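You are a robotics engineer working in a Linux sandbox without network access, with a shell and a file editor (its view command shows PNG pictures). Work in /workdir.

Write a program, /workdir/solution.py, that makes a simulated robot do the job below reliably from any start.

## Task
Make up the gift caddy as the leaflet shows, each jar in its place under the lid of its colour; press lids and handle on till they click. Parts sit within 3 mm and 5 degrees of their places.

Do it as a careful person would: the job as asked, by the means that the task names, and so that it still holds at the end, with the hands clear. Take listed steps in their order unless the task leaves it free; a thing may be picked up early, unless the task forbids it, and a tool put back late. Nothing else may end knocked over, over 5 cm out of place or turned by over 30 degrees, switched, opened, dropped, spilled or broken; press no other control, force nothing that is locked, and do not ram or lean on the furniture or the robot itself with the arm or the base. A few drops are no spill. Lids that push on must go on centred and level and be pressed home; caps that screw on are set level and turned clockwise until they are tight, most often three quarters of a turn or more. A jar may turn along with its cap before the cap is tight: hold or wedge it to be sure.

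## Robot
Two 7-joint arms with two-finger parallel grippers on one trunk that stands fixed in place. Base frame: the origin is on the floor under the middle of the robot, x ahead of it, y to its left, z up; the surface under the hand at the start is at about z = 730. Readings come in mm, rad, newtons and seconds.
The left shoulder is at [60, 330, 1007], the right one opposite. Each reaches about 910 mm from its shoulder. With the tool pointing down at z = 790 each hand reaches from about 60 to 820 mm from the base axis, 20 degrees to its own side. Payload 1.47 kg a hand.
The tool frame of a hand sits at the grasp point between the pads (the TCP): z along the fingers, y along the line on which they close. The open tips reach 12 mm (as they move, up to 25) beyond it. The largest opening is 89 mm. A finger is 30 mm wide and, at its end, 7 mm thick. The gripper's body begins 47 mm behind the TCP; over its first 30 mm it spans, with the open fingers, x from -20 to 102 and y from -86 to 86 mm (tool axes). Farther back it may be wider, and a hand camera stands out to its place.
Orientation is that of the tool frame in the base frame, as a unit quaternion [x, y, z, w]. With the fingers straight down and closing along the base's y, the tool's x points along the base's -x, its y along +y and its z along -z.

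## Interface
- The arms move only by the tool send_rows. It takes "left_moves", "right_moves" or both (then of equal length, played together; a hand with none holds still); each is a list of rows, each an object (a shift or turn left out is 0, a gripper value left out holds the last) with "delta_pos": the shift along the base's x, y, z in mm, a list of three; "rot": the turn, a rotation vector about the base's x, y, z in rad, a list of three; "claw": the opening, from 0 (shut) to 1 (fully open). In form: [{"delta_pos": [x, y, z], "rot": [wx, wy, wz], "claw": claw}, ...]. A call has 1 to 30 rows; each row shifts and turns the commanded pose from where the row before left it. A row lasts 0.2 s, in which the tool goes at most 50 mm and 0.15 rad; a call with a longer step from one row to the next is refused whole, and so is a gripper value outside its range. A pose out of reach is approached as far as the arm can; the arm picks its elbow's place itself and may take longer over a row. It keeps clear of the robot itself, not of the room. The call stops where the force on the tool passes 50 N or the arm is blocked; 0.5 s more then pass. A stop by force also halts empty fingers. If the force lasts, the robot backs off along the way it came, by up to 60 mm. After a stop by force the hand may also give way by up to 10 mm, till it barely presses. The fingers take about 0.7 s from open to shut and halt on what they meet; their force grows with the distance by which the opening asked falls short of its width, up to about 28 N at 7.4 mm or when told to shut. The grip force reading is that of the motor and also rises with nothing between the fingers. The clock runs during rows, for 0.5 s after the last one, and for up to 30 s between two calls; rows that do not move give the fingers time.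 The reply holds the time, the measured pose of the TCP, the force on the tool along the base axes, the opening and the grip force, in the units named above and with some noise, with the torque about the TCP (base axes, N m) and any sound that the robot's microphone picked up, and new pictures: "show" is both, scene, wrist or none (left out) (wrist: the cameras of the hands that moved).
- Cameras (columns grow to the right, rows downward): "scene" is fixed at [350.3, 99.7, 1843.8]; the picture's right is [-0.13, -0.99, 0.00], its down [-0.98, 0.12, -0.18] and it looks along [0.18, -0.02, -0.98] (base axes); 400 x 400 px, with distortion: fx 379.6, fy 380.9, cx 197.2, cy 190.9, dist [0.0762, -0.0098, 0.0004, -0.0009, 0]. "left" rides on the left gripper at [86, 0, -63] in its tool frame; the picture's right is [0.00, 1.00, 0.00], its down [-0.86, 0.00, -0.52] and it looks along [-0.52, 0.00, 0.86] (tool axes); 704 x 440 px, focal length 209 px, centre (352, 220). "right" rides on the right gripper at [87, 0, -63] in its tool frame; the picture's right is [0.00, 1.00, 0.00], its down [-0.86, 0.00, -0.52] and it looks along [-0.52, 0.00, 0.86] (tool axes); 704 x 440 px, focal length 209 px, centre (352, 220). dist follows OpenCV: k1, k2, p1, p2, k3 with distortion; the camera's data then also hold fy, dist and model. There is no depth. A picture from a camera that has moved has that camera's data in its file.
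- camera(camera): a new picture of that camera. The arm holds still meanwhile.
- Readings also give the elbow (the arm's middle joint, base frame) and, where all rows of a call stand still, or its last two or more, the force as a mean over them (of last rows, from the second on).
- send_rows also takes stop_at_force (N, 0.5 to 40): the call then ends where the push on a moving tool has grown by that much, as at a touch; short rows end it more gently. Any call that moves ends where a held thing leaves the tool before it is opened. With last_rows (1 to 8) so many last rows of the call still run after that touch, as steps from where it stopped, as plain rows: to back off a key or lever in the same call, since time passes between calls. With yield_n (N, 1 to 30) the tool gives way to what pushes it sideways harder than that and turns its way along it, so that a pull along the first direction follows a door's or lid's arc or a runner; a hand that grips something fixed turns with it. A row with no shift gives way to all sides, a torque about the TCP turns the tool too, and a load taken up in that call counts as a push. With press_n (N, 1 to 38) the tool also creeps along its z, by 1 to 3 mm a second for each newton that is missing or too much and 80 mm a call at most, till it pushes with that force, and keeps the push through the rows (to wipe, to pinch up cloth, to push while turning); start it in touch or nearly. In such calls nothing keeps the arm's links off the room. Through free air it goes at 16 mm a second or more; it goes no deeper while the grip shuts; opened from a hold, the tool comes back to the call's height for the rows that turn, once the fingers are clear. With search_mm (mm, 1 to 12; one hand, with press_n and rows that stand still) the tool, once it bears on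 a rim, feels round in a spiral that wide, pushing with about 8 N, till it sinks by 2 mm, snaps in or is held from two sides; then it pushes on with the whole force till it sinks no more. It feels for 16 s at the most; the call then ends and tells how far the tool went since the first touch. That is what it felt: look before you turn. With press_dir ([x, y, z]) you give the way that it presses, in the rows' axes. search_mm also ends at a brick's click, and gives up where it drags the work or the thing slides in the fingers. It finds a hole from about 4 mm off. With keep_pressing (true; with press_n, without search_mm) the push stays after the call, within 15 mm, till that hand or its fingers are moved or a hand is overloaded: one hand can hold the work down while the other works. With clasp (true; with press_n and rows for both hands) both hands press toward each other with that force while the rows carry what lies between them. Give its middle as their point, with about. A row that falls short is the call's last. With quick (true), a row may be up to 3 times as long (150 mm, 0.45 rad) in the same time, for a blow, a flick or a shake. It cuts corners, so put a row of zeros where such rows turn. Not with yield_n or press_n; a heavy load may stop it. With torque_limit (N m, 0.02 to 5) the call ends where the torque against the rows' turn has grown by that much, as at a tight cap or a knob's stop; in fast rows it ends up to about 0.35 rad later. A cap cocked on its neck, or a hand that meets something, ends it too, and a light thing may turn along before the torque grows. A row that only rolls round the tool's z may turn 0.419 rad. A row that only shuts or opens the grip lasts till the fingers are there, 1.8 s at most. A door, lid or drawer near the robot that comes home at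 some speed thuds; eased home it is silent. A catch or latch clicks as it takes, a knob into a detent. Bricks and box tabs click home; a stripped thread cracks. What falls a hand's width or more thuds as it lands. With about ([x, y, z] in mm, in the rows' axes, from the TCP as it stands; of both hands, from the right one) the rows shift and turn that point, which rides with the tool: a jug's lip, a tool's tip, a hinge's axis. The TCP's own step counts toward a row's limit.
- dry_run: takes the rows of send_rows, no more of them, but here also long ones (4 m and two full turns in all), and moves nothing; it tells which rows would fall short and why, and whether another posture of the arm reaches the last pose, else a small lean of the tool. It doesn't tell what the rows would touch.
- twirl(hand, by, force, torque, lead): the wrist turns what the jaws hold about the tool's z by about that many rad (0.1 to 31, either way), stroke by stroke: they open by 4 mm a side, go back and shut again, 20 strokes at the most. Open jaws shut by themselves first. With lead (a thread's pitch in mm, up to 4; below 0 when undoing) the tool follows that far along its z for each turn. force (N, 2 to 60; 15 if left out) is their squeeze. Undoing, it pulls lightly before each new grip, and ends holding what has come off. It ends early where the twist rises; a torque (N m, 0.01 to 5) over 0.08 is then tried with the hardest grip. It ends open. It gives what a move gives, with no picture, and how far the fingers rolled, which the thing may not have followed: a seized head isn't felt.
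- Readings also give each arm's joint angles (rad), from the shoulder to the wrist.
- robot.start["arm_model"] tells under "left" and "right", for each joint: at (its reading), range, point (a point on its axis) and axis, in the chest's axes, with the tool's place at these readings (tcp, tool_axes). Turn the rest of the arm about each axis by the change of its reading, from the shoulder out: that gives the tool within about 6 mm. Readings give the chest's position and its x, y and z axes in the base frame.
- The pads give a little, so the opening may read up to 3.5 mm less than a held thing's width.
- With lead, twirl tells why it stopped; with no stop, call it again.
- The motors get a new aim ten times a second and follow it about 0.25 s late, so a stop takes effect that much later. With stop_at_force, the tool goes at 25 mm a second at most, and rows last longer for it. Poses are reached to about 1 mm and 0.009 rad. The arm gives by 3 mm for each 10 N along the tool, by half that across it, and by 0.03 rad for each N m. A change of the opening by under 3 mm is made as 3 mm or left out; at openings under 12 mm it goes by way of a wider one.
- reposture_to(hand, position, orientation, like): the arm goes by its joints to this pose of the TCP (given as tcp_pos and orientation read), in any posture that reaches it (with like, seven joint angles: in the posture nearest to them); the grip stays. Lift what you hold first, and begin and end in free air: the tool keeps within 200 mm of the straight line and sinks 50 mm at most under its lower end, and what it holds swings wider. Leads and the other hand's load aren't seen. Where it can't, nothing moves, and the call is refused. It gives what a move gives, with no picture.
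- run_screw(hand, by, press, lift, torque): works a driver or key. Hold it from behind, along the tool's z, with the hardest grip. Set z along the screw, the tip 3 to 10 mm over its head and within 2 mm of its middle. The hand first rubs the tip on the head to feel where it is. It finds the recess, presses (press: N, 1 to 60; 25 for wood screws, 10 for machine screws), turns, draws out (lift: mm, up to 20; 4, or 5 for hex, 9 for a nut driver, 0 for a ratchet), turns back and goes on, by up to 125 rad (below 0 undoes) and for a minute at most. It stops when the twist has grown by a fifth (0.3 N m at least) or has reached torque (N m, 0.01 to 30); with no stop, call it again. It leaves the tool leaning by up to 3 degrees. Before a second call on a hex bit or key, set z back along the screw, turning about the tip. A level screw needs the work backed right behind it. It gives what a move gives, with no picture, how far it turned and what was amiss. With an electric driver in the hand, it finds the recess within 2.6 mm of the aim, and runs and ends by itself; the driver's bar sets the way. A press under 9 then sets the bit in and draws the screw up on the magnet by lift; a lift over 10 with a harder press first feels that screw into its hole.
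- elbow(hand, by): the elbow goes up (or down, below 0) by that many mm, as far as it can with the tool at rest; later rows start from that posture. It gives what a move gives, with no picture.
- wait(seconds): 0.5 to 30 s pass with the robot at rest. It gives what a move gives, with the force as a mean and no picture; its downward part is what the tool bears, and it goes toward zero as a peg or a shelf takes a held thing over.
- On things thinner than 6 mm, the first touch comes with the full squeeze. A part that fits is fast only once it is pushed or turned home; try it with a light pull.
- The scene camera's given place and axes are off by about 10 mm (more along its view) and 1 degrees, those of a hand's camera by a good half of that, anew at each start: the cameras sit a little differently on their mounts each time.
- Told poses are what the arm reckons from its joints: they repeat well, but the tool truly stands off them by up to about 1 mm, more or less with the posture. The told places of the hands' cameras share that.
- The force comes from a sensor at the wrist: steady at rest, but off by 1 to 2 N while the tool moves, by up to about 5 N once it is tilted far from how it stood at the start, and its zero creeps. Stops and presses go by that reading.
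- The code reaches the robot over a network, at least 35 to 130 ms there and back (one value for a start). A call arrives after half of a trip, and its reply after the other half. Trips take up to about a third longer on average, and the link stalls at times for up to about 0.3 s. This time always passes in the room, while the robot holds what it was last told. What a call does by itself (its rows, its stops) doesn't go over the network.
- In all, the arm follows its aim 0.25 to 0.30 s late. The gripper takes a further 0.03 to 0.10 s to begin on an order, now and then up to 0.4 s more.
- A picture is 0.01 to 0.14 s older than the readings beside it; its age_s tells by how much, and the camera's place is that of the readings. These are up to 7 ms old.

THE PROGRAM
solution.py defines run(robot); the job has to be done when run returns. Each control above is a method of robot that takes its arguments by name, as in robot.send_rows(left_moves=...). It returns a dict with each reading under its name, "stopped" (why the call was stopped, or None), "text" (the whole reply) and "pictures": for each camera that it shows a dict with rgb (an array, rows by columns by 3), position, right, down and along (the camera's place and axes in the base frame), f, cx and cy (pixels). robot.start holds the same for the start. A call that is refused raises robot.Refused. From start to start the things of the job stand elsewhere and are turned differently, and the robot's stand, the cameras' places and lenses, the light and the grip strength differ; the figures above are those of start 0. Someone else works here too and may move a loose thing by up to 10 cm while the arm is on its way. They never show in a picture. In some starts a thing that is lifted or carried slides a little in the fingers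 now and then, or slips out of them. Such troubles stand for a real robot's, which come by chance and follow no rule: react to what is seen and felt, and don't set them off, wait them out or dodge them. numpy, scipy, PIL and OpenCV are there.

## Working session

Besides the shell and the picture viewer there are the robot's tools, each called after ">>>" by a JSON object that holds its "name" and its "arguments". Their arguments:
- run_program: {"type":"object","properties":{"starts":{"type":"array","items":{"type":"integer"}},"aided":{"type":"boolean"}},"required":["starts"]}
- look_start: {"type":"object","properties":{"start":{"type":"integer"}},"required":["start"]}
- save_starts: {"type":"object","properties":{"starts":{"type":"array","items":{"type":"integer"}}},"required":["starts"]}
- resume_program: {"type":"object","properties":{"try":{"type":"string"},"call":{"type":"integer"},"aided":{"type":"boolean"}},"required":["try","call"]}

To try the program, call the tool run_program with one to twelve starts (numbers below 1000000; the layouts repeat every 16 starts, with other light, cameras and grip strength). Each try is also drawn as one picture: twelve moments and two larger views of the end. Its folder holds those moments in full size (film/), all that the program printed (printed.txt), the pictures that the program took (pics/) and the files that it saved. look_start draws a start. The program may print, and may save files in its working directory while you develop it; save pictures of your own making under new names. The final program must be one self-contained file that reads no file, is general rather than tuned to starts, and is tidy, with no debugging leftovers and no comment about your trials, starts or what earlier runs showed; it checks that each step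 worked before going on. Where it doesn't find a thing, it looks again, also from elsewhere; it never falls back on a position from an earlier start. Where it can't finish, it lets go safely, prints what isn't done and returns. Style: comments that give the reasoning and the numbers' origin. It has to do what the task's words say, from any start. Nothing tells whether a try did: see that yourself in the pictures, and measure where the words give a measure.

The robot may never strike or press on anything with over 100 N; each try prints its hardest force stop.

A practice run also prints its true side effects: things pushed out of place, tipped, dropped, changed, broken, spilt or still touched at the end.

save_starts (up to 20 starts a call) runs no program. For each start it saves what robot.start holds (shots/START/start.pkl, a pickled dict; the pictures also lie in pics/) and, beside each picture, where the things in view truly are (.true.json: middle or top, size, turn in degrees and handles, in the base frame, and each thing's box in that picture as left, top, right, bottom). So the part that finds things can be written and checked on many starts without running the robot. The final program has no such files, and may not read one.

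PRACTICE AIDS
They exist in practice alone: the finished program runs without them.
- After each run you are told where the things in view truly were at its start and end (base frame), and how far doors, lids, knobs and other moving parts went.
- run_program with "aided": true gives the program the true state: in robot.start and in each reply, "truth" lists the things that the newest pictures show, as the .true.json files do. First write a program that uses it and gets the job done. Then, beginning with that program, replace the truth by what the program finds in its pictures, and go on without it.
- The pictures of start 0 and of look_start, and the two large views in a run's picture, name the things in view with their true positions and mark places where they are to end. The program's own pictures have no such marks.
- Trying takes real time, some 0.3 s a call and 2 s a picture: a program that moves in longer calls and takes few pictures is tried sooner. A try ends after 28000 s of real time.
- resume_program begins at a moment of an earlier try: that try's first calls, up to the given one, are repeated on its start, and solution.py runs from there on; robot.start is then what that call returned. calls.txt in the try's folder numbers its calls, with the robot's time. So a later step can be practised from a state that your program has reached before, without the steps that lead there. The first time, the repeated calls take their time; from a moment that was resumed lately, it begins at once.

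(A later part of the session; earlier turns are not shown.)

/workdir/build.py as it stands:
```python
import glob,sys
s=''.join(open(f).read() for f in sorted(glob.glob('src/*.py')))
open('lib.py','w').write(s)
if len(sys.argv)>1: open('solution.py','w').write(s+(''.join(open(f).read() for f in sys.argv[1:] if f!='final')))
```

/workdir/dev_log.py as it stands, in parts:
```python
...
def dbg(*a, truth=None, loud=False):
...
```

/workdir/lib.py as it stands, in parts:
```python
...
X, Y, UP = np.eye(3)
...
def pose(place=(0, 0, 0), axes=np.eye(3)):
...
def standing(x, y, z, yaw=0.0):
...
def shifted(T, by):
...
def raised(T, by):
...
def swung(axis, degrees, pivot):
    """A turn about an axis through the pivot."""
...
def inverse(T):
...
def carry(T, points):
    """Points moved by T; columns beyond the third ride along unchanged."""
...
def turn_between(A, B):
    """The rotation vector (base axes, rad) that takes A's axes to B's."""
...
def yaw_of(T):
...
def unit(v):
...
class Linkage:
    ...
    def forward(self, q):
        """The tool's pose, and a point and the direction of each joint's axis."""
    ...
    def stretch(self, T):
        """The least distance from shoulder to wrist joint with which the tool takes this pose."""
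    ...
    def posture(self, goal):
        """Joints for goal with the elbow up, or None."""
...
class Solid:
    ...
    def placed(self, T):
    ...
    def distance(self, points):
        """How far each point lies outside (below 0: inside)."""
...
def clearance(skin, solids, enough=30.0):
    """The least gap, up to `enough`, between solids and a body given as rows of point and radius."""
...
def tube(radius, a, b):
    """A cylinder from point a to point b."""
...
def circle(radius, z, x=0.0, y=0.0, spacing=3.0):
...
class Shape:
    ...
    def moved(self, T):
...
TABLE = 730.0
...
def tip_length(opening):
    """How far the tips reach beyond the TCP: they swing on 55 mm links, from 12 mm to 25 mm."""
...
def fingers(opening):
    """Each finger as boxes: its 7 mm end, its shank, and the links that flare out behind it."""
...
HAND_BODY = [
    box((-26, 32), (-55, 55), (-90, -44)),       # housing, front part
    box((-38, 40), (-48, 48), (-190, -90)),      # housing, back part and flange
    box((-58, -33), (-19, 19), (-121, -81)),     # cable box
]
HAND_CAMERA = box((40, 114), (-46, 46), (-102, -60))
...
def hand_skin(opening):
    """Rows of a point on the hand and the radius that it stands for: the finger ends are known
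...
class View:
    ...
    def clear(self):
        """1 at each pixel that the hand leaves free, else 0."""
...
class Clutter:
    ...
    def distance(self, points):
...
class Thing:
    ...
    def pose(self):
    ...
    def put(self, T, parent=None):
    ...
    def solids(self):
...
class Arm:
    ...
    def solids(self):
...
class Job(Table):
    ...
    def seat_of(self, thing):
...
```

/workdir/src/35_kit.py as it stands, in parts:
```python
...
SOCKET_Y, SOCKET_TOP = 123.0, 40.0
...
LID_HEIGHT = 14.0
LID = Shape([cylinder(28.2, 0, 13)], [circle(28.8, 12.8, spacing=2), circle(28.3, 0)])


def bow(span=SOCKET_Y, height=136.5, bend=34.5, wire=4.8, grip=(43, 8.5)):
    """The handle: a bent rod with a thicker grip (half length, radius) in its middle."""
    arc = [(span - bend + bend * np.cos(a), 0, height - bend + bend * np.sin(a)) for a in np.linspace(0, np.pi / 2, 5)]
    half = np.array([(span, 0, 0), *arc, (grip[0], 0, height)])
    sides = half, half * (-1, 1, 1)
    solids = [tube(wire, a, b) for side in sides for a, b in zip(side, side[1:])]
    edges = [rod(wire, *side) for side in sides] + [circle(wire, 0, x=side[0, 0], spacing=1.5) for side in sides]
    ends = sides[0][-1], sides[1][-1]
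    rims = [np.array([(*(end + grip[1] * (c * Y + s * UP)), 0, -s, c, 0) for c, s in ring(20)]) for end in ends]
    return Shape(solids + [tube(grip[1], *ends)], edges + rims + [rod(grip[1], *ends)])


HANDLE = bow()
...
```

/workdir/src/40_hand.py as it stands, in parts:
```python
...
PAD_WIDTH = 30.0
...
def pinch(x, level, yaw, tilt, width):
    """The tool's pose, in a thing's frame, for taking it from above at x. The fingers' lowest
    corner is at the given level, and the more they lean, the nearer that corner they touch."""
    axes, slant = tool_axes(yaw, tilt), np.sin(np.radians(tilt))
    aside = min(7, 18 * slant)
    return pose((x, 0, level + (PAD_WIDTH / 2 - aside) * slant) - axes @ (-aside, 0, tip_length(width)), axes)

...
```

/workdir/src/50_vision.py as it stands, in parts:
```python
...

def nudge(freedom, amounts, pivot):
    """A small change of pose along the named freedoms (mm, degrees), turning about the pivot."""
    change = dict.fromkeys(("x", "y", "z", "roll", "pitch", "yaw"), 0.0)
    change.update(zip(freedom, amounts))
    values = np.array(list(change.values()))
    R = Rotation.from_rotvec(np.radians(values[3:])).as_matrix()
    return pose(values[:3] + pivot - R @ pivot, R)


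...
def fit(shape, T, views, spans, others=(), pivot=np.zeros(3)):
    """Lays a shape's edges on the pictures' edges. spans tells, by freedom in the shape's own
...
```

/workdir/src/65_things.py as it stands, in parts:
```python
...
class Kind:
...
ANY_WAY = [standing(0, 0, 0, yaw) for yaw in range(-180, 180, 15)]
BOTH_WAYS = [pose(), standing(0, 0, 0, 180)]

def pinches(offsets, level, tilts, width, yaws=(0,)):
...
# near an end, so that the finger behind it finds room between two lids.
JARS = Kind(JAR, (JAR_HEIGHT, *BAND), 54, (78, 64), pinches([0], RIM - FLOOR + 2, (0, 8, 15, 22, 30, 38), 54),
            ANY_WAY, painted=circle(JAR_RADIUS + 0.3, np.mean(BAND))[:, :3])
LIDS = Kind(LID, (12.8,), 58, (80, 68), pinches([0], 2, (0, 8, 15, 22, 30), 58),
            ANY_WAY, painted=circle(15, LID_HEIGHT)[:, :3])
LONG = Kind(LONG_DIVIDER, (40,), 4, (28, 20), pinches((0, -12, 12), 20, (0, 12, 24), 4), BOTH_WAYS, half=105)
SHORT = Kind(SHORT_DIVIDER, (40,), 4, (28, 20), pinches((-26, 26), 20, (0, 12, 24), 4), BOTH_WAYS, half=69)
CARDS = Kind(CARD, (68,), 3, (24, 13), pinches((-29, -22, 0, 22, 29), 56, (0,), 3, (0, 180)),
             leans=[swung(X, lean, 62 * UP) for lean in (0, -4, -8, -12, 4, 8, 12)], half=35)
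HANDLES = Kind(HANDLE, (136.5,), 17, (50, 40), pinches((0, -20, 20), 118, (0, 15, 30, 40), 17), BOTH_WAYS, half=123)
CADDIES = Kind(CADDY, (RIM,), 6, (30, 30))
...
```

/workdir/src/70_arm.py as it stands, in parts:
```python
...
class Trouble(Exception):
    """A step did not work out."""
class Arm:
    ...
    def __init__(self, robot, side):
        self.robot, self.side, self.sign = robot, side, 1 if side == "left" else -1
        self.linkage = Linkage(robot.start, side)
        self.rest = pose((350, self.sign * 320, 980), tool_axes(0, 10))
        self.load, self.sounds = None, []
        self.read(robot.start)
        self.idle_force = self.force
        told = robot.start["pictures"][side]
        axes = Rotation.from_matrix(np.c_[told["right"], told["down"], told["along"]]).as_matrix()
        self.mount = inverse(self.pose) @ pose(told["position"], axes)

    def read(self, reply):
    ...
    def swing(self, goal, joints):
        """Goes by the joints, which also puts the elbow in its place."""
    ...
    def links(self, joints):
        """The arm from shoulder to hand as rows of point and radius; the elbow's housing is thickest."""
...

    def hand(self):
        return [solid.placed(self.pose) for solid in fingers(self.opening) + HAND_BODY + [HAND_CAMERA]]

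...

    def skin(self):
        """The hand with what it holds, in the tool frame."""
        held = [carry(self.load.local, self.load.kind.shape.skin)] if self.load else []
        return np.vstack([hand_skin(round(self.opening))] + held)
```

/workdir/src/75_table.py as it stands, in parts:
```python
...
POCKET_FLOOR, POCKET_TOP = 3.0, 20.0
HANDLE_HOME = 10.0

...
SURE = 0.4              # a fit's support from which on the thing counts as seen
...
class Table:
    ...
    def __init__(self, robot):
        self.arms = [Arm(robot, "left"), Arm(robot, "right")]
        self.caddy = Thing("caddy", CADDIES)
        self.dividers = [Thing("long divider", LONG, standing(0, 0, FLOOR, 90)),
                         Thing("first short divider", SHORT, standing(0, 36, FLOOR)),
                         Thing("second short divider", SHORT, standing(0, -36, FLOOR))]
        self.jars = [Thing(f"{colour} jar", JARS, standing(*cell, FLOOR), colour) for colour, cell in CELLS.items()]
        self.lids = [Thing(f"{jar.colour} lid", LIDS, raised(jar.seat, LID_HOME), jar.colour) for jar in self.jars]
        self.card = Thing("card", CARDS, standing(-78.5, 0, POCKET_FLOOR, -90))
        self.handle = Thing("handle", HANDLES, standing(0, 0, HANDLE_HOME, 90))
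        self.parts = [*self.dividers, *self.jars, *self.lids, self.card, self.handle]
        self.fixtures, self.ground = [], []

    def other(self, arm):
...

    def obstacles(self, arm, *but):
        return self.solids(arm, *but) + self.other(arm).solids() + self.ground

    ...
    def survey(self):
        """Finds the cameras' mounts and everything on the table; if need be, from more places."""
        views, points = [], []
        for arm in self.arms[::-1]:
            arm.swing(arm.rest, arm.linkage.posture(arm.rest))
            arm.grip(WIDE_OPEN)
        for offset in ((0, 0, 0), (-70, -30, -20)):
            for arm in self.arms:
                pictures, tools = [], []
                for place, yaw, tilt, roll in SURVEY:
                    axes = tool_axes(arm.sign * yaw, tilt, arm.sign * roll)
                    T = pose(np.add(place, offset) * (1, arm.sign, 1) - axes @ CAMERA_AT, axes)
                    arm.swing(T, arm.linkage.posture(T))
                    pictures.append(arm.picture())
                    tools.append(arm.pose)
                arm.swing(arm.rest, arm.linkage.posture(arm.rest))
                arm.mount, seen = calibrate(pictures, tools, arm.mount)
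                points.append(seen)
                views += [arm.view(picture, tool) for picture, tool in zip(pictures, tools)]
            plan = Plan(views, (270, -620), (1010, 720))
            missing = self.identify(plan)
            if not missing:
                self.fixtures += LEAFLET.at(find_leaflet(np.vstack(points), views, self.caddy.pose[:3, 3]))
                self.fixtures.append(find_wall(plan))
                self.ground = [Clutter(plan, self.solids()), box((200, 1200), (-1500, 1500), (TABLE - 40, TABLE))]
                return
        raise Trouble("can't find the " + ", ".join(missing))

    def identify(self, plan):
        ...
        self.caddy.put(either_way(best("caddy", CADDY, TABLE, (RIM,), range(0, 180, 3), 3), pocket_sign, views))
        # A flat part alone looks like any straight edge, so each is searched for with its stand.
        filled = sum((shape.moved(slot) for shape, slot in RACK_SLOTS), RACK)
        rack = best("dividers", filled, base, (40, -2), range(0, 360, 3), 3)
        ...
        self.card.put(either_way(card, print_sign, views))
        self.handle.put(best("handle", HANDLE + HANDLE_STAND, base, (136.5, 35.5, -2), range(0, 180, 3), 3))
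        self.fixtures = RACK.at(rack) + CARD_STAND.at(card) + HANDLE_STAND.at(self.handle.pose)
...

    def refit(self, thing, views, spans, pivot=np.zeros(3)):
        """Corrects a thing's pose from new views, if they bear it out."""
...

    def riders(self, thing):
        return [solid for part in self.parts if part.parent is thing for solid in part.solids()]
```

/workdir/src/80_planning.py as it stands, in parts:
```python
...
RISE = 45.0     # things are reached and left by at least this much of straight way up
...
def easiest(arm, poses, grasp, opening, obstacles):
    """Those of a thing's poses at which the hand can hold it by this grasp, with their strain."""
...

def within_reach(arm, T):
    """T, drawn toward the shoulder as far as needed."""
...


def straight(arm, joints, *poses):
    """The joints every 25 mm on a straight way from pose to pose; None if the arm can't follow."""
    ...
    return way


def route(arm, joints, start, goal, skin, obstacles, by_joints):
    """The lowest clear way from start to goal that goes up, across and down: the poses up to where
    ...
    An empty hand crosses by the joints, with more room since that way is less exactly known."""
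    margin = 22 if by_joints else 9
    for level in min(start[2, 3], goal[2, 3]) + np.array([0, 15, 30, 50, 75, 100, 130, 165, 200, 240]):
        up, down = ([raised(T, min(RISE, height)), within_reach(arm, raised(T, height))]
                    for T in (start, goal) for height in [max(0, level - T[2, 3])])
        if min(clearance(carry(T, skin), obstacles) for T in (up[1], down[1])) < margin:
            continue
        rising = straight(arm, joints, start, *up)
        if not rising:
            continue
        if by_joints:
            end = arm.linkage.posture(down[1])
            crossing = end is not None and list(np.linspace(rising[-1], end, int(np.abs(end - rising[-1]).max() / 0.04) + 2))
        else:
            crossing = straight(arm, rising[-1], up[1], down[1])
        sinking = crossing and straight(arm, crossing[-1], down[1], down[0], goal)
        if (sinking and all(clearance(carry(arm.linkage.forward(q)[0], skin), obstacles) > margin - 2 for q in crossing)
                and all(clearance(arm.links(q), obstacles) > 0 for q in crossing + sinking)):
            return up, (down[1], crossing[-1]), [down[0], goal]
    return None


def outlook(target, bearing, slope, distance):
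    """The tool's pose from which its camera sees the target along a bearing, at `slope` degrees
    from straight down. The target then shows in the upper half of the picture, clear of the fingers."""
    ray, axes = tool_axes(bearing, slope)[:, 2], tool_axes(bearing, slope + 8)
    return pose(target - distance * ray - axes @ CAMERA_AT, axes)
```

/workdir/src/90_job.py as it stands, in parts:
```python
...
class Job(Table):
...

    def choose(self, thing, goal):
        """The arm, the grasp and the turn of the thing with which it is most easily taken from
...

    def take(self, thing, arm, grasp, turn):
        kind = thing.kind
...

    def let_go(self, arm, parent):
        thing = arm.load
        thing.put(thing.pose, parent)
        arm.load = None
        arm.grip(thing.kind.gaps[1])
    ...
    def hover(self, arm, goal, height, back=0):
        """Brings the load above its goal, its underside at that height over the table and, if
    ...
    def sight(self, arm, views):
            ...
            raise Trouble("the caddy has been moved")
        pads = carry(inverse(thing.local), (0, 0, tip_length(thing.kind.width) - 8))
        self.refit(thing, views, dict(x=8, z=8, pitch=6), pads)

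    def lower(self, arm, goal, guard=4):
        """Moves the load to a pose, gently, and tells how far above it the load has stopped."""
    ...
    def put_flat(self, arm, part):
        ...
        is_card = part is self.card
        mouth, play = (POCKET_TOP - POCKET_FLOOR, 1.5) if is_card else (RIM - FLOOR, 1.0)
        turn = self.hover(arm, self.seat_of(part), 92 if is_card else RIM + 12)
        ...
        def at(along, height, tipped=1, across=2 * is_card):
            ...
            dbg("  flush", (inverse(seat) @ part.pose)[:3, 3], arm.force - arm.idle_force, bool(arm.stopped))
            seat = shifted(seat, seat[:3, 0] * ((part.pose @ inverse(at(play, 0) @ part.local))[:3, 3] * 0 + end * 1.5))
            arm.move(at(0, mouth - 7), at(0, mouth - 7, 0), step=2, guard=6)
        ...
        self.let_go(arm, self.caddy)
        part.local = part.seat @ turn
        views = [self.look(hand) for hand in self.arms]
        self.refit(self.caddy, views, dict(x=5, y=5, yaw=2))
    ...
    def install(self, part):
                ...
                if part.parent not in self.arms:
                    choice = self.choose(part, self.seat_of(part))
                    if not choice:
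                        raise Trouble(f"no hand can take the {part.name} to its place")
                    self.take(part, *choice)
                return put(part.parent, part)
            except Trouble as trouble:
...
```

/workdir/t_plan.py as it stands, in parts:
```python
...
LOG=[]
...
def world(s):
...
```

```bash
cd /workdir && cat > t_tmp.py <<'E'
from t_plan import *
J,T,m=world(0)
for p in J.parts[:-2]: p.put(J.seat_of(p),J.caddy)
c=J.card; print(c.pose[:3,3],yaw_of(c.pose))
for arm in J.arms:
  for g in c.kind.grasps:
    ob=J.solids(c)+J.ground; P=J.seat_of(c)@g
    print(arm.side,g[0,3].round(),round(yaw_of(P)),'put',round(arm.linkage.stretch(raised(P,45))),[round(clearance(carry(raised(P,h),hand_skin(13)),ob),1) for h in (0,15)],'take',[(round(arm.linkage.stretch(raised(c.pose@l@g,45))),round(clearance(carry(c.pose@l@g,hand_skin(24)),ob))) for l in c.kind.leans[::2]])
E
python t_tmp.py
```

```text
[810.1 325.9 734. ] -90.62473866037074
left -29.0 -90 put 555 [np.float64(-2.1), np.float64(4.0)] take [(682, 30), (720, 30), (663, 30), (626, 30)]
left -29.0 90 put 555 [np.float64(-2.1), np.float64(4.0)] take [(682, 30), (720, 30), (663, 30), (626, 30)]
left -22.0 -90 put 558 [np.float64(-4.6), np.float64(1.6)] take [(682, 30), (720, 30), (663, 30), (626, 30)]
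left -22.0 90 put 558 [np.float64(-4.6), np.float64(1.6)] take [(682, 30), (720, 30), (663, 30), (626, 30)]
left 0.0 -90 put 566 [np.float64(-4.6), np.float64(0.8)] take [(681, 30), (720, 30), (662, 30), (625, 30)]
left -0.0 90 put 566 [np.float64(-4.6), np.float64(0.8)] take [(681, 30), (720, 30), (662, 30), (625, 30)]
left 22.0 -90 put 575 [np.float64(-4.6), np.float64(1.6)] take [(682, 30), (720, 30), (663, 30), (626, 30)]
left 22.0 90 put 575 [np.float64(-4.6), np.float64(1.6)] take [(682, 30), (720, 30), (663, 30), (626, 30)]
left 29.0 -90 put 578 [np.float64(-2.1), np.float64(4.0)] take [(682, 30), (720, 30), (663, 30), (626, 30)]
left 29.0 90 put 578 [np.float64(-2.1), np.float64(4.0)] take [(682, 30), (720, 30), (663, 30), (626, 30)]
right -29.0 -90 put 660 [np.float64(-2.1), np.float64(4.0)] take [(945, 30), (973, 30), (931, 30), (905, 30)]
right -29.0 90 put 660 [np.float64(-2.1), np.float64(4.0)] take [(945, 30), (973, 30), (931, 30), (905, 30)]
right -22.0 -90 put 656 [np.float64(-4.6), np.float64(1.6)] take [(941, 30), (969, 30), (927, 30), (900, 30)]
right -22.0 90 put 656 [np.float64(-4.6), np.float64(1.6)] take [(941, 30), (969, 30), (927, 30), (900, 30)]
right 0.0 -90 put 643 [np.float64(-4.6), np.float64(0.8)] take [(926, 30), (955, 30), (912, 30), (885, 30)]
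right -0.0 90 put 643 [np.float64(-4.6), np.float64(0.8)] take [(926, 30), (955, 30), (912, 30), (885, 30)]
right 22.0 -90 put 631 [np.float64(-4.6), np.float64(1.6)] take [(911, 30), (940, 30), (897, 30), (870, 30)]
right 22.0 90 put 631 [np.float64(-4.6), np.float64(1.6)] take [(911, 30), (940, 30), (897, 30), (870, 30)]
right 29.0 -90 put 627 [np.float64(-2.1), np.float64(4.0)] take [(907, 30), (936, 30), (893, 30), (865, 30)]
right 29.0 90 put 627 [np.float64(-2.1), np.float64(4.0)] take [(907, 30), (936, 30), (893, 30), (865, 30)]
```

```bash
cd /workdir && python - <<'E'
import re
s=open('src/80_planning.py').read()
s=s[:s.index("def within_reach")]+'''def drawn_in(arm, T, by=0):
    """T, drawn toward the table's front middle by some mm, or as far as the arm's reach demands."""
    inward = unit(np.r_[300 - T[0, 3], -T[1, 3], 0])
    return shifted(T, inward * max(by, 1.3 * (arm.linkage.stretch(T) - arm.FARTHEST)))


'''+s[s.index("def straight"):]
old=s[s.index("    margin = 22 if by_joints"):s.index("def outlook")]
s=s.replace(old,'''    margin = 22 if by_joints else 9

    def gap(way):
        return min(clearance(carry(arm.linkage.forward(q)[0], skin), obstacles) for q in way)

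    for inset, rise in itertools.product((0, 60), (0, 15, 30, 50, 75, 100, 130, 165, 200, 240)):
        level = min(start[2, 3], goal[2, 3]) + rise
        up, down = ([raised(T, min(RISE, height)), drawn_in(arm, raised(T, height), inset)]
                    for T in (start, goal) for height in [max(0, level - T[2, 3])])
        if min(clearance(carry(T, skin), obstacles) for T in (up[1], down[1])) < margin:
            continue
        lifting = straight(arm, joints, start, up[0])
        rising = lifting and straight(arm, lifting[-1], *up)
        if not rising:
            continue
        if by_joints:
            end = arm.linkage.posture(down[1])
            crossing = end is not None and list(np.linspace(rising[-1], end, int(np.abs(end - rising[-1]).max() / 0.04) + 2))
        else:
            crossing = straight(arm, rising[-1], up[1], down[1])
        sinking = crossing and straight(arm, crossing[-1], down[1], down[0])
        if (sinking and straight(arm, sinking[-1], down[0], goal) and gap(crossing) > margin - 2
                and gap(rising[1:] + sinking) > 0 and all(clearance(arm.links(q), obstacles) > 0 for q in crossing + sinking)):
            return up, (down[1], crossing[-1]), [down[0], goal]
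    return None


''')
open('src/80_planning.py','w').write(s)

s=open('src/70_arm.py').read()
s=s.replace('''        self.load, self.sounds''','''        self.rest_joints = self.linkage.posture(self.rest)
        self.load, self.sounds''')
old=s[s.index("    def hand(self):"):s.index("    def skin(self):")]
s=s.replace(old,'''    def hand(self, T):
        return [solid.placed(T) for solid in fingers(self.opening) + HAND_BODY + [HAND_CAMERA]]

    def solids(self, at_rest=False):
        T, joints = (self.rest, self.rest_joints) if at_rest else (self.pose, self.joints)
        axis = self.links(joints)[:-1, :3].reshape(-1, 6, 3)
        return self.hand(T) + [tube(60, link[0], link[-1]) for link in axis if np.linalg.norm(link[-1] - link[0]) > 1]

''')
s=s.replace("    def hand(self, T):\n        return [solid.placed(T) for","    def hand(self, T=None):\n        return [solid.placed(self.pose if T is None else T) for")
open('src/70_arm.py','w').write(s)

s=open('src/75_table.py').read()
s=s.replace('''    def obstacles(self, arm, *but):
        return self.solids(arm, *but) + self.other(arm).solids() + self.ground''','''    def obstacles(self, arm, *but, other_rests=False):
        return self.solids(arm, *but) + self.other(arm).solids(other_rests) + self.ground''')
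s=s.replace("arm.swing(arm.rest, arm.linkage.posture(arm.rest))","arm.swing(arm.rest, arm.rest_joints)")
s=s.replace('''standing(-78.5, 0, POCKET_FLOOR, -90))''','''standing(-78.5, 0, POCKET_FLOOR + CARD_FALL, -90))''')
s=s.replace('''HANDLE_HOME = 10.0''','''CARD_FALL = 8.0         # the card slides the last mm by itself, where the lids leave no room for a finger
HANDLE_HOME = 10.0''')
open('src/75_table.py','w').write(s)

s=open('src/65_things.py').read()
s=s.replace("pinches((0, -12, 12), 20, (0, 12, 24), 4)","pinches((0, -58, 58), 20, (0, 12, 24, 36, 46), 4)")
s=s.replace("pinches((-26, 26), 20, (0, 12, 24), 4)","pinches((-26, 26), 20, (0, 12, 24, 36), 4)")
s=s.replace("[swung(X, lean, 62 * UP) for lean in (0, -4, -8, -12, 4, 8, 12)]","[swung(X, lean, 40 * UP) for lean in (0, -6, -10, -13, 6, 10, 13)]")
open('src/65_things.py','w').write(s)

s=open('src/90_job.py').read()
old=s[s.index("    def choose("):s.index("    def take(")]
s=s.replace(old,'''    def choose(self, thing, start, goal):
        """The arm, the grasp and the turn of the thing with which it is most easily taken at the
        start and put at the goal; None if there are none."""
        kind, options = thing.kind, []
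        for arm in self.arms:
            obstacles = self.obstacles(arm, thing, other_rests=True)
            for grasp in kind.grasps:
                puts = easiest(arm, [goal @ turn for turn in kind.turns], grasp, kind.gaps[1], obstacles)[:3]
                poses = [start @ turn @ lean for turn in kind.turns for lean in kind.leans]
                takes = puts and easiest(arm, poses, grasp, kind.gaps[0], obstacles)[:3]
                options += [(a + b + np.linalg.norm(turn_between(A, B)) / 2, arm, obstacles, grasp, A, B)
                            for a, A in takes for b, B in puts]
        for cost, arm, obstacles, grasp, A, B in sorted(options, key=lambda option: option[0])[:12]:
            above = raised(A @ grasp, RISE)
            way = route(arm, arm.rest_joints, arm.rest, above, hand_skin(kind.gaps[0]), obstacles, by_joints=True)
            loaded = np.vstack([hand_skin(kind.width), carry(inverse(grasp), kind.shape.skin)])
            if way and route(arm, way[1][1], above, raised(B @ grasp, RISE), loaded, obstacles, by_joints=False):
                dbg(f"{thing.name}: {arm.side} cost {cost:.1f} tilt {np.degrees(np.arccos(min(1, -(A @ grasp)[2, 2]))):.0f} x {grasp[0, 3]:.0f}",
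                    f"yaw {yaw_of(A @ grasp):.0f} -> {yaw_of(B @ grasp):.0f}")
                return arm, grasp, inverse(start) @ A
        return None

    def free_spots(self, thing):
        """Bare places in the front of the table with room for the fingers, nearest to a thing first."""
        spots = np.array(list(itertools.product(range(400, 701, 30), range(-270, 391, 30), [TABLE + 8])))
        room = np.min([solid.distance(spots) for solid in self.solids(thing) + self.ground[:1]], axis=0)
        # Half way to the caddy both arms are likely to reach it.
        aim = (thing.pose + 2 * self.caddy.pose)[:3, 3] / 3 * (0.75, 1, 1)
        return [standing(x, y, TABLE) for x, y, _ in sorted(spots[room > 62], key=lambda spot: np.linalg.norm(spot - aim))]

    def fetch(self, thing):
        """Takes a thing so that it can go to its place. Where no grasp serves at both ends, a jar
        or lid is first set down on a bare spot."""
        choice = self.choose(thing, thing.pose, self.seat_of(thing))
        if not choice and thing.kind.is_round:
            for spot in self.free_spots(thing)[:30:3]:
                first = self.choose(thing, spot, self.seat_of(thing)) and self.choose(thing, thing.pose, spot)
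                if first:
                    self.take(thing, *first)
                    self.set_down(first[0], spot)
                    choice = self.choose(thing, thing.pose, self.seat_of(thing))
                    break
        if not choice:
            raise Trouble(f"no hand can take the {thing.name} to its place")
        self.take(thing, *choice)

    def set_down(self, arm, spot):
        thing = arm.load
        spot = spot @ self.hover(arm, spot, 30)
        if self.lower(arm, spot) > 10:
            raise Trouble(f"something is in the way of the {thing.name}")
        self.let_go(arm, None)
        thing.put(standing(*thing.pose[:2, 3], TABLE))

''')
s=s.replace("within_reach(arm,","drawn_in(arm,")
s=s.replace('''                    choice = self.choose(part, self.seat_of(part))
                    if not choice:
                        raise Trouble(f"no hand can take the {part.name} to its place")
                    self.take(part, *choice)
''','''                    self.fetch(part)
''')
s=s.replace("(POCKET_TOP - POCKET_FLOOR, 1.5)","(POCKET_TOP - POCKET_FLOOR - CARD_FALL, 1.5)")
s=s.replace("seat = shifted(seat, seat[:3, 0] * ((part.pose @ inverse(at(play, 0) @ part.local))[:3, 3] * 0 + end * 1.5))","seat = shifted(seat, seat[:3, 0] * end * 1.5)")
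s=s.replace('''        thing.put(thing.pose, parent)
        arm.load = None''','''        thing.put(thing.pose, parent)
        arm.load = None''')
s=s.replace("        part.local = part.seat @ turn\n","        part.local = raised(part.seat @ turn, -CARD_FALL * is_card)\n")
open('src/90_job.py','w').write(s)

s=open('t_plan.py').read()
s=s[:s.index("    out=[]")]+'''    out=[]
    def short(): w_=LOG[-1].split(': ')[1].split(); return f"{w_[0][0]}{w_[2]}/{w_[4]}/{w_[8]}>{w_[10]}"
    for p in J.parts:
        LOG.clear(); t=time.time(); c=J.choose(p,p.pose,J.seat_of(p)); nm=f"{p.name[:2]}{p.name.split()[-1][0]} "
        if c:
            if float(short()[1:].split('/')[0])>12 or time.time()-t>3: out.append(nm+short()+f" {time.time()-t:.0f}s")
        else:
            r='**NONE**'
            if p.kind.is_round:
              for k,spot in enumerate(J.free_spots(p)[:30:3]):
                if J.choose(p,spot,J.seat_of(p)):
                    b=short()
                    if J.choose(p,p.pose,spot): r=f"via{k} {spot[:2,3]} {short()} {b}"; break
            out.append(nm+f"{p.pose[:2,3].round()} {r} {time.time()-t:.0f}s")
        p.put(J.seat_of(p),J.caddy)
    print(' | '.join(out))
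'''
open('t_plan.py','w').write(s)
E
python build.py dev_log.py; (python t_plan.py 0 1 2 3 4 5 6 7 > /tmp/a.txt 2>&1 & python t_plan.py 8 9 10 11 12 13 14 > /tmp/b.txt 2>&1; wait); cat /tmp/a.txt /tmp/b.txt
```

```text
== start 0 [] 15
yel r20.2/30/0>45 0s | cac [810. 326.] **NONE** 0s | hah r15.2/40/-0>90 0s
== start 1 [] 14
rej l21.7/38/-15>-15 0s | yel [ 583. -216.] via0 [400. -30.] r7.0/0/60>45 l9.6/30/-45>-60 1s | cac [808. 326.] **NONE** 0s | hah r14.2/40/0>80 0s
== start 2 [] 13
grj l13.4/30/75>-60 1s | rel [ 619. -411.] via0 [ 520. -120.] r12.3/0/-60>15 l7.9/22/-45>-15 1s | grl [ 724. -397.] **NONE** 11s | pil r21.6/30/-45>30 1s | cac [810. 275.] **NONE** 0s
== start 3 [] 14
rej l15.4/38/-15>-15 0s | pil [ 639. -355.] **NONE** 13s | cac [810. 325.] **NONE** 0s | hah r14.9/40/-0>89 0s
== start 4 [] 14
grj l12.2/30/0>-45 0s | cac [809. 275.] **NONE** 0s | hah r13.8/30/-0>90 0s
== start 5 [] 14
rej l12.1/38/15>-15 0s | bll [ 875. -143.] **NONE** 15s | cac [810. 326.] **NONE** 0s | hah r15.3/40/-0>91 0s
== start 6 [] 13
lod r12.4/36/90>79 0s | yej l12.6/30/-15>-60 0s | grj [928. 368.] **NONE** 8s | rel l13.4/30/-30>-30 0s | cac [810. 326.] **NONE** 0s | hah r13.3/40/-0>79 0s
== start 7 [] 12
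rej l12.7/38/15>-15 0s | cac [808. 326.] **NONE** 0s
== start 8 [] 15
rej l14.1/38/0>-15 0s | cac [810. 324.] **NONE** 0s | hah [ 660. -291.] **NONE** 0s
== start 9 [] 15
grj l13.1/38/15>15 0s | yel [827. -58.] via0 [580. -30.] r13.9/30/15>30 l9.3/22/-45>-45 1s | orl [ 595. -252.] **NONE** 14s | cac [809. 425.] **NONE** 0s | hah l20.3/40/0>-97 0s
== start 10 [] 13
grj l14.8/38/0>-60 0s | yel r12.2/30/15>45 0s | cac [808. 326.] **NONE** 0s | hah r15.2/40/-0>90 0s
== start 11 [] 14
grj l13.4/38/30>-60 0s | bll r13.4/30/15>45 1s | cac [808. 375.] **NONE** 0s | hah [ 660. -239.] **NONE** 0s
== start 12 [] 14
lod l12.5/12/-90>-96 0s | grj l12.5/22/-15>-45 0s | yel r13.5/30/15>30 0s | orl [ 908. -200.] **NONE** 14s | cac [808. 326.] **NONE** 0s | hah r15.1/40/-0>84 0s
== start 13 [] 14
grj l15.8/38/15>15 0s | yel [ 784. -159.] via0 [580.   0.] r12.1/30/-30>30 l9.9/22/-30>-45 2s | bll [ 600. -313.] via0 [520.   0.] r10.5/0/-60>30 l7.4/8/-45>-45 2s | cac [810. 376.] **NONE** 0s | hah [ 660. -241.] **NONE** 0s
== start 14 [] 14
yel [ 722. -210.] via0 [550. -60.] r7.2/0/60>30 l9.8/30/-45>-60 1s | pil [ 782. -112.] via0 [550. -60.] r9.2/22/15>30 l5.6/8/-30>-15 2s | bll [ 886. -198.] **NONE** 12s | cac [809. 326.] **NONE** 0s | hah r13.5/40/-0>75 0s
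```

```bash
cd /workdir && python - <<'E'
s=open('src/40_hand.py').read()
s=s.replace('''    aside = min(7, 18 * slant)
    return pose((x, 0, level + (PAD_WIDTH / 2 - aside) * slant)''','''    aside = np.clip(18 * slant, -7, 7)
    return pose((x, 0, level + PAD_WIDTH / 2 * abs(slant) - aside * slant)''')
open('src/40_hand.py','w').write(s)
s=open('src/65_things.py').read()
s=s.replace("(0, 8, 15, 22, 30, 38), 54)","ROUND_TILTS, 54)").replace("(0, 8, 15, 22, 30), 58)","ROUND_TILTS, 58)")
s=s.replace("BOTH_WAYS = [","ROUND_TILTS = (-16, -8, 0, 8, 15, 22, 30, 38, 46)\nBOTH_WAYS = [")
open('src/65_things.py','w').write(s)
E
python build.py dev_log.py; cat > t_tmp.py <<'E'
from t_plan import *
for s,k in ((8,-2),(8,-1),(11,-1)):
  J,T,m=world(s)
  for p in J.parts[:k]: p.put(J.seat_of(p),J.caddy)
  c=J.parts[k]; print(c.pose[:3,3],yaw_of(c.pose),J.caddy.pose[:3,3],yaw_of(J.caddy.pose))
  for arm in J.arms[:1 if k==-2 else 2]:
    for g in c.kind.grasps[:4] if k==-2 else c.kind.grasps[2::4]+c.kind.grasps[3::4]:
      ob=J.obstacles(arm,c,other_rests=True)
      def f(P,o): return (round(yaw_of(P)),round(arm.linkage.stretch(raised(P,45))),[round(clearance(carry(raised(P,h),hand_skin(o)),ob)) for h in (0,15)])
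      print(arm.side,g[0,3].round(),'put',[f(J.seat_of(c)@t@g,c.kind.gaps[1]) for t in c.kind.turns],'take',[f(c.pose@t@l@g,c.kind.gaps[0]) for l in c.kind.leans[-1:] for t in c.kind.turns])
E
python t_tmp.py
```

```text
[809.9 324.2 734. ] -90.34393976720784 [739.1  98.3 730. ] -2.156682951083391
left -29.0 put [(-92, 568, [0, 5])] take [(-90, 616, [30, 30])]
left -29.0 put [(88, 568, [0, 5])] take [(90, 616, [30, 30])]
left -22.0 put [(-92, 570, [0, 3])] take [(-90, 616, [30, 30])]
left -22.0 put [(88, 570, [0, 3])] take [(90, 616, [30, 30])]
[ 659.6 -291.2  734. ] -0.196489372139099 [739.1  98.3 730. ] -2.156682951083391
left -7.0 put [(88, 708, [30, 30]), (-92, 630, [30, 30])] take [(0, 715, [30, 30]), (180, 902, [30, 30])]
left -27.0 put [(88, 717, [30, 30]), (-92, 628, [30, 30])] take [(0, 703, [30, 30]), (180, 918, [30, 30])]
left 13.0 put [(88, 699, [30, 30]), (-92, 632, [30, 30])] take [(0, 727, [30, 30]), (180, 887, [30, 30])]
left -11.0 put [(88, 723, [30, 30]), (-92, 622, [30, 30])] take [(0, 689, [30, 30]), (180, 934, [30, 30])]
left -31.0 put [(88, 733, [30, 30]), (-92, 621, [30, 30])] take [(0, 678, [30, 30]), (180, 950, [30, 30])]
left 9.0 put [(88, 713, [30, 30]), (-92, 623, [30, 30])] take [(0, 701, [30, 30]), (180, 918, [30, 30])]
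right -7.0 put [(88, 675, [30, 30]), (-92, 827, [30, 30])] take [(0, 417, [30, 30]), (180, 686, [30, 30])]
right -27.0 put [(88, 666, [30, 30]), (-92, 841, [30, 30])] take [(0, 397, [30, 30]), (180, 706, [30, 30])]
right 13.0 put [(88, 684, [30, 30]), (-92, 814, [30, 30])] take [(0, 436, [30, 30]), (180, 667, [30, 30])]
right -11.0 put [(88, 655, [30, 30]), (-92, 853, [30, 30])] take [(0, 378, [30, 30]), (180, 729, [30, 30])]
right -31.0 put [(88, 647, [30, 30]), (-92, 867, [30, 30])] take [(0, 359, [30, 30]), (180, 748, [30, 30])]
right 9.0 put [(88, 663, [30, 30]), (-92, 840, [30, 30])] take [(0, 398, [30, 30]), (180, 709, [30, 30])]
[ 660.1 -239.3  734. ] 0.21404569636776996 [727.8 122.  730. ] 10.373697148672257
left -7.0 put [(100, 714, [30, 30]), (-80, 588, [30, 30])] take [(0, 676, [30, 30]), (-180, 871, [30, 30])]
left -27.0 put [(100, 726, [30, 30]), (-80, 583, [30, 30])] take [(0, 663, [30, 30]), (-180, 886, [30, 30])]
left 13.0 put [(100, 702, [30, 30]), (-80, 594, [30, 30])] take [(0, 688, [30, 30]), (-180, 855, [30, 30])]
left -11.0 put [(100, 736, [30, 30]), (-80, 573, [30, 30])] take [(0, 649, [30, 30]), (-180, 903, [30, 30])]
left -31.0 put [(100, 749, [30, 30]), (-80, 568, [30, 30])] take [(0, 637, [30, 30]), (-180, 919, [30, 30])]
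left 9.0 put [(100, 724, [30, 30]), (-80, 578, [30, 30])] take [(0, 662, [30, 30]), (-180, 887, [30, 30])]
right -7.0 put [(100, 700, [30, 30]), (-80, 809, [30, 30])] take [(0, 424, [30, 30]), (-180, 691, [30, 30])]
right -27.0 put [(100, 695, [30, 30]), (-80, 819, [30, 30])] take [(0, 404, [30, 30]), (-180, 710, [30, 30])]
right 13.0 put [(100, 705, [30, 30]), (-80, 798, [30, 30])] take [(0, 443, [30, 30]), (-180, 672, [30, 30])]
right -11.0 put [(100, 687, [30, 30]), (-80, 828, [30, 30])] take [(0, 386, [30, 30]), (-180, 733, [30, 30])]
right -31.0 put [(100, 683, [30, 30]), (-80, 840, [30, 30])] take [(0, 366, [30, 30]), (-180, 753, [30, 30])]
right 9.0 put [(100, 691, [30, 30]), (-80, 817, [30, 30])] take [(0, 405, [30, 30]), (-180, 714, [30, 30])]
```

```bash
cd /workdir && python - <<'E'
s=open('src/65_things.py').read()
s=s.replace("pinches((-29, -22, 0, 22, 29), 56, (0,), 3, (0, 180))","pinches((-28, 28), 58, (0,), 3, (0, 180))")
s=s.replace("HANDLES = Kind(HANDLE, (136.5,), 17, (50, 40), pinches((0, -20, 20), 118, (0, 15, 30, 40), 17), BOTH_WAYS, half=123)",
'''HANDLES = Kind(HANDLE, (BAR,), 17, (50, 40), [swung(X, roll, BAR * UP) @ grasp for roll in (0, -18, 18, -32, 32)
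                                             for grasp in pinches([0], BAR - 20, (0, 15, 30), 17)], BOTH_WAYS, half=123)''')
open('src/65_things.py','w').write(s)
s=open('src/35_kit.py').read()
s=s.replace("def bow(span=SOCKET_Y, height=136.5,","BAR = 136.5                                     # height of the handle's grip\n\n\ndef bow(span=SOCKET_Y, height=BAR,")
s=s.replace("circle(28.3, 0)])\n\n\nBAR","circle(28.3, 0)])\n\nBAR")
open('src/35_kit.py','w').write(s)
s=open('src/75_table.py').read()
s=s.replace("CARD_FALL = 8.0","CARD_FALL = 9.0").replace("(136.5, 35.5, -2)","(BAR, 35.5, -2)")
old=s[s.index("    def refit("):s.index("    def riders")]
s=s.replace(old,'''    def refit(self, thing, views, spans, frame=None):
        """Corrects a thing's pose from new views, if they bear it out. The spans count in the
        thing's own frame unless another is given."""
        frame = thing.pose if frame is None else frame
        local = inverse(frame) @ thing.pose
        T, support = fit(thing.kind.shape.moved(local), frame, views, spans, self.solids(thing) + self.riders(thing))
        dbg(f"  fit {thing.name}: {support:.2f}", (inverse(frame) @ T)[:3, 3], np.degrees(turn_between(frame, T)), truth=(thing, T @ local))
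        if support > SURE:
            thing.put(T @ local, thing.parent)
        return support > SURE

''')
open('src/75_table.py','w').write(s)
s=open('src/50_vision.py').read()
s=s.replace('''def nudge(freedom, amounts, pivot):
    """A small change of pose along the named freedoms (mm, degrees), turning about the pivot."""''','''def nudge(freedom, amounts):
    """A small change of pose along the named freedoms (mm, degrees)."""''')
s=s.replace('''    R = Rotation.from_rotvec(np.radians(values[3:])).as_matrix()
    return pose(values[:3] + pivot - R @ pivot, R)''','''    return pose(values[:3], Rotation.from_rotvec(np.radians(values[3:])).as_matrix())''')
s=s.replace(", pivot=np.zeros(3)","").replace(", pivot","")
open('src/50_vision.py','w').write(s)
s=open('src/90_job.py').read()
s=s.replace('''        pads = carry(inverse(thing.local), (0, 0, tip_length(thing.kind.width) - 8))
        self.refit(thing, views, dict(x=8, z=8, pitch=6), pads)
''','''        pads = arm.pose @ pose((0, 0, tip_length(thing.kind.width) - 8))
        self.refit(thing, views, dict(x=8, z=8, pitch=6), pads)
        if thing is self.handle:
            # Its round grip can also spin between the pads.
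            self.refit(thing, views, dict(roll=5, x=2, z=2), thing.pose @ pose(BAR * UP))
            self.refit(thing, views, dict(x=1, y=1, z=1, roll=0.5, pitch=0.5, yaw=0.5))
''')
open('src/90_job.py','w').write(s)
E
python build.py dev_log.py; (python t_plan.py 0 1 2 3 4 5 6 7 > /tmp/a.txt 2>&1 & python t_plan.py 8 9 10 11 12 13 14 > /tmp/b.txt 2>&1; wait); cat /tmp/a.txt /tmp/b.txt | sed 's/ [0-9]s//g'
```

```text
== start 0 [] 14
yel r20.2/30/0>45 | cac l13.8/13/-91>-90
== start 1 [] 14
rej l21.7/38/-15>-15 | cac l14.0/13/-90>-100
== start 2 [] 14
grj l13.4/30/75>-60 | rel [ 619. -411.] via0 [ 520. -120.] r8.8/8/-60>15 l7.9/22/-45>-15 | grl [ 724. -397.] via0 [ 550. -120.] r12.8/16/-105>15 r9.0/30/30>30 | pil r13.9/46/-30>45 | cac l14.3/13/-90>-103
== start 3 [] 13
rej l14.9/46/-15>-15 | pil [ 639. -355.] via0 [520. -60.] r9.4/8/-90>30 l4.1/0/-45>-45 | cac l13.9/13/-90>-91
== start 4 [] 13
grj l12.2/30/0>-45 | cac l13.9/13/-91>-90
== start 5 [] 13
rej l12.1/38/15>-15 | bll r13.4/46/15>45 | cac l13.9/13/-91>-89
== start 6 [] 14
lod r12.4/36/90>79 | yej l12.6/30/-15>-60 | grj l18.0/46/0>0 | rel l12.1/38/-30>-30 | cac l14.2/13/-90>-101
== start 7 [] 13
rej l12.7/38/15>-15 | cac l13.7/13/-93>-95
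== start 8 [] 14
rej l13.7/46/0>-15 | cac l14.0/13/-90>-92
== start 9 [] 15
grj l13.1/38/15>15 | yel l17.7/46/-30>-60 | orl [ 595. -252.] via0 [520.  30.] r10.1/8/-75>30 l7.0/8/-30>-45 | cac l14.6/13/-90>-97 | hah l12.9/35/10>93
== start 10 [] 14
grj l14.0/46/15>15 | cac l13.7/13/-90>-90
== start 11 [] 14
grj l13.4/38/30>-60 | bll r12.2/38/15>60 | cac l13.5/13/-89>-80
== start 12 [] 13
lod l12.5/12/-90>-96 | grj l12.5/22/-15>-45 | yel r12.5/38/15>30 | orl r15.4/46/0>30 | cac l13.9/13/-90>-96
== start 13 [] 13
grj l15.4/46/15>15 | yel r17.2/46/-15>30 | bll [ 600. -313.] via0 [520.   0.] r8.7/8/-60>30 l7.4/8/-45>-45 | cac l14.3/13/-90>-97 | hah r13.7/43/17>100
== start 14 [] 14
yel r13.7/46/-30>30 | pil r13.6/46/15>45 | bll r13.5/46/0>30 | cac l14.3/13/-91>-105
```

```bash
cd /workdir
python build.py dev_log.py
```

```text
(no output)
```

>>> {"name": "run_program", "arguments": {"starts": [0], "aided": true}}

```text
start 0: the program ran to its end; ended at 539 s after 275 calls; force stops 0; side effects: caddy lid blue is still touched; picture: runs/012_start0/film.png
truly, at the start (base frame, mm): gift caddy middle [716.0, 80.0, 753.0], turned -90.0 degrees; long divider middle [590.0, 80.0, 754.0], turned -90.0 degrees; short divider middle [510.0, 80.0, 754.0], turned -90.0 degrees; short divider middle [550.0, 80.0, 754.0], turned -90.0 degrees; red cracker jar middle [742.0, 268.0, 765.0], turned 173.0 degrees; yellow cracker jar middle [538.0, 293.0, 765.0], turned -156.0 degrees; green cracker jar middle [659.0, 391.0, 765.0], turned 43.0 degrees; pink cracker jar middle [633.0, 262.0, 765.0], turned 178.0 degrees; blue cracker jar middle [431.0, 234.0, 765.0], turned -166.0 degrees; orange cracker jar middle [491.0, 425.0, 765.0], turned -156.0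 degrees; gift card middle [810.0, 325.0, 768.0], turned -90.0 degrees; red jar lid middle [449.0, -240.0, 737.0], turned -152.0 degrees; yellow jar lid middle [844.0, -209.0, 737.0], turned 31.0 degrees; green jar lid middle [594.0, -104.0, 737.0], turned -96.0 degrees; pink jar lid middle [408.0, -28.0, 737.0], turned 45.0 degrees; blue jar lid middle [723.0, -121.0, 737.0], turned -73.0 degrees
truly, at the end (base frame, mm): gift caddy middle [713.0, 81.0, 753.0], turned -89.0 degrees; long divider middle [717.0, 81.0, 756.0], turned -89.0 degrees; short divider middle [718.0, 45.0, 756.0], turned 1.0 degrees; short divider middle [716.0, 118.0, 756.0], turned 1.0 degrees; red cracker jar middle [751.0, 154.0, 771.0], turned 174.0 degrees; yellow cracker jar middle [752.0, 82.0, 771.0], turned 161.0 degrees; green cracker jar middle [754.0, 10.0, 771.0], turned -2.0 degrees; pink cracker jar middle [679.0, 154.0, 771.0], turned 178.0 degrees; blue cracker jar middle [686.0, 80.0, 778.0], turned -171.0 degrees; orange cracker jar middle [683.0, 8.0, 771.0], turned 145.0 degrees; gift card middle [810.0, 325.0, 768.0], turned -90.0 degrees; red jar lid middle [751.0, 154.0, 803.0], turned -122.0 degrees; yellow jar lid middle [752.0, 82.0, 803.0], turned 104.0 degrees; green jar lid middle [754.0, 10.0, 803.0], turned -96.0 degrees; pink jar lid middle [679.0, 154.0, 803.0], turned 44.0 degrees; blue jar lid middle [686.0, 79.0, 843.0], turned -40.0 degrees
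194 t398 TROUBLE the yellow lid caught on the jar's rim
254 t501 TROUBLE the blue lid caught on the jar's rim
259 t511 TROUBLE the blue lid caught on the jar's rim
264 t520 TROUBLE the blue lid caught on the jar's rim
269 t529 TROUBLE the blue lid caught on the jar's rim
274 t538 TROUBLE the blue lid caught on the jar's rim
Not done: the blue lid caught on the jar's rim
275 t539 cpu 38
```

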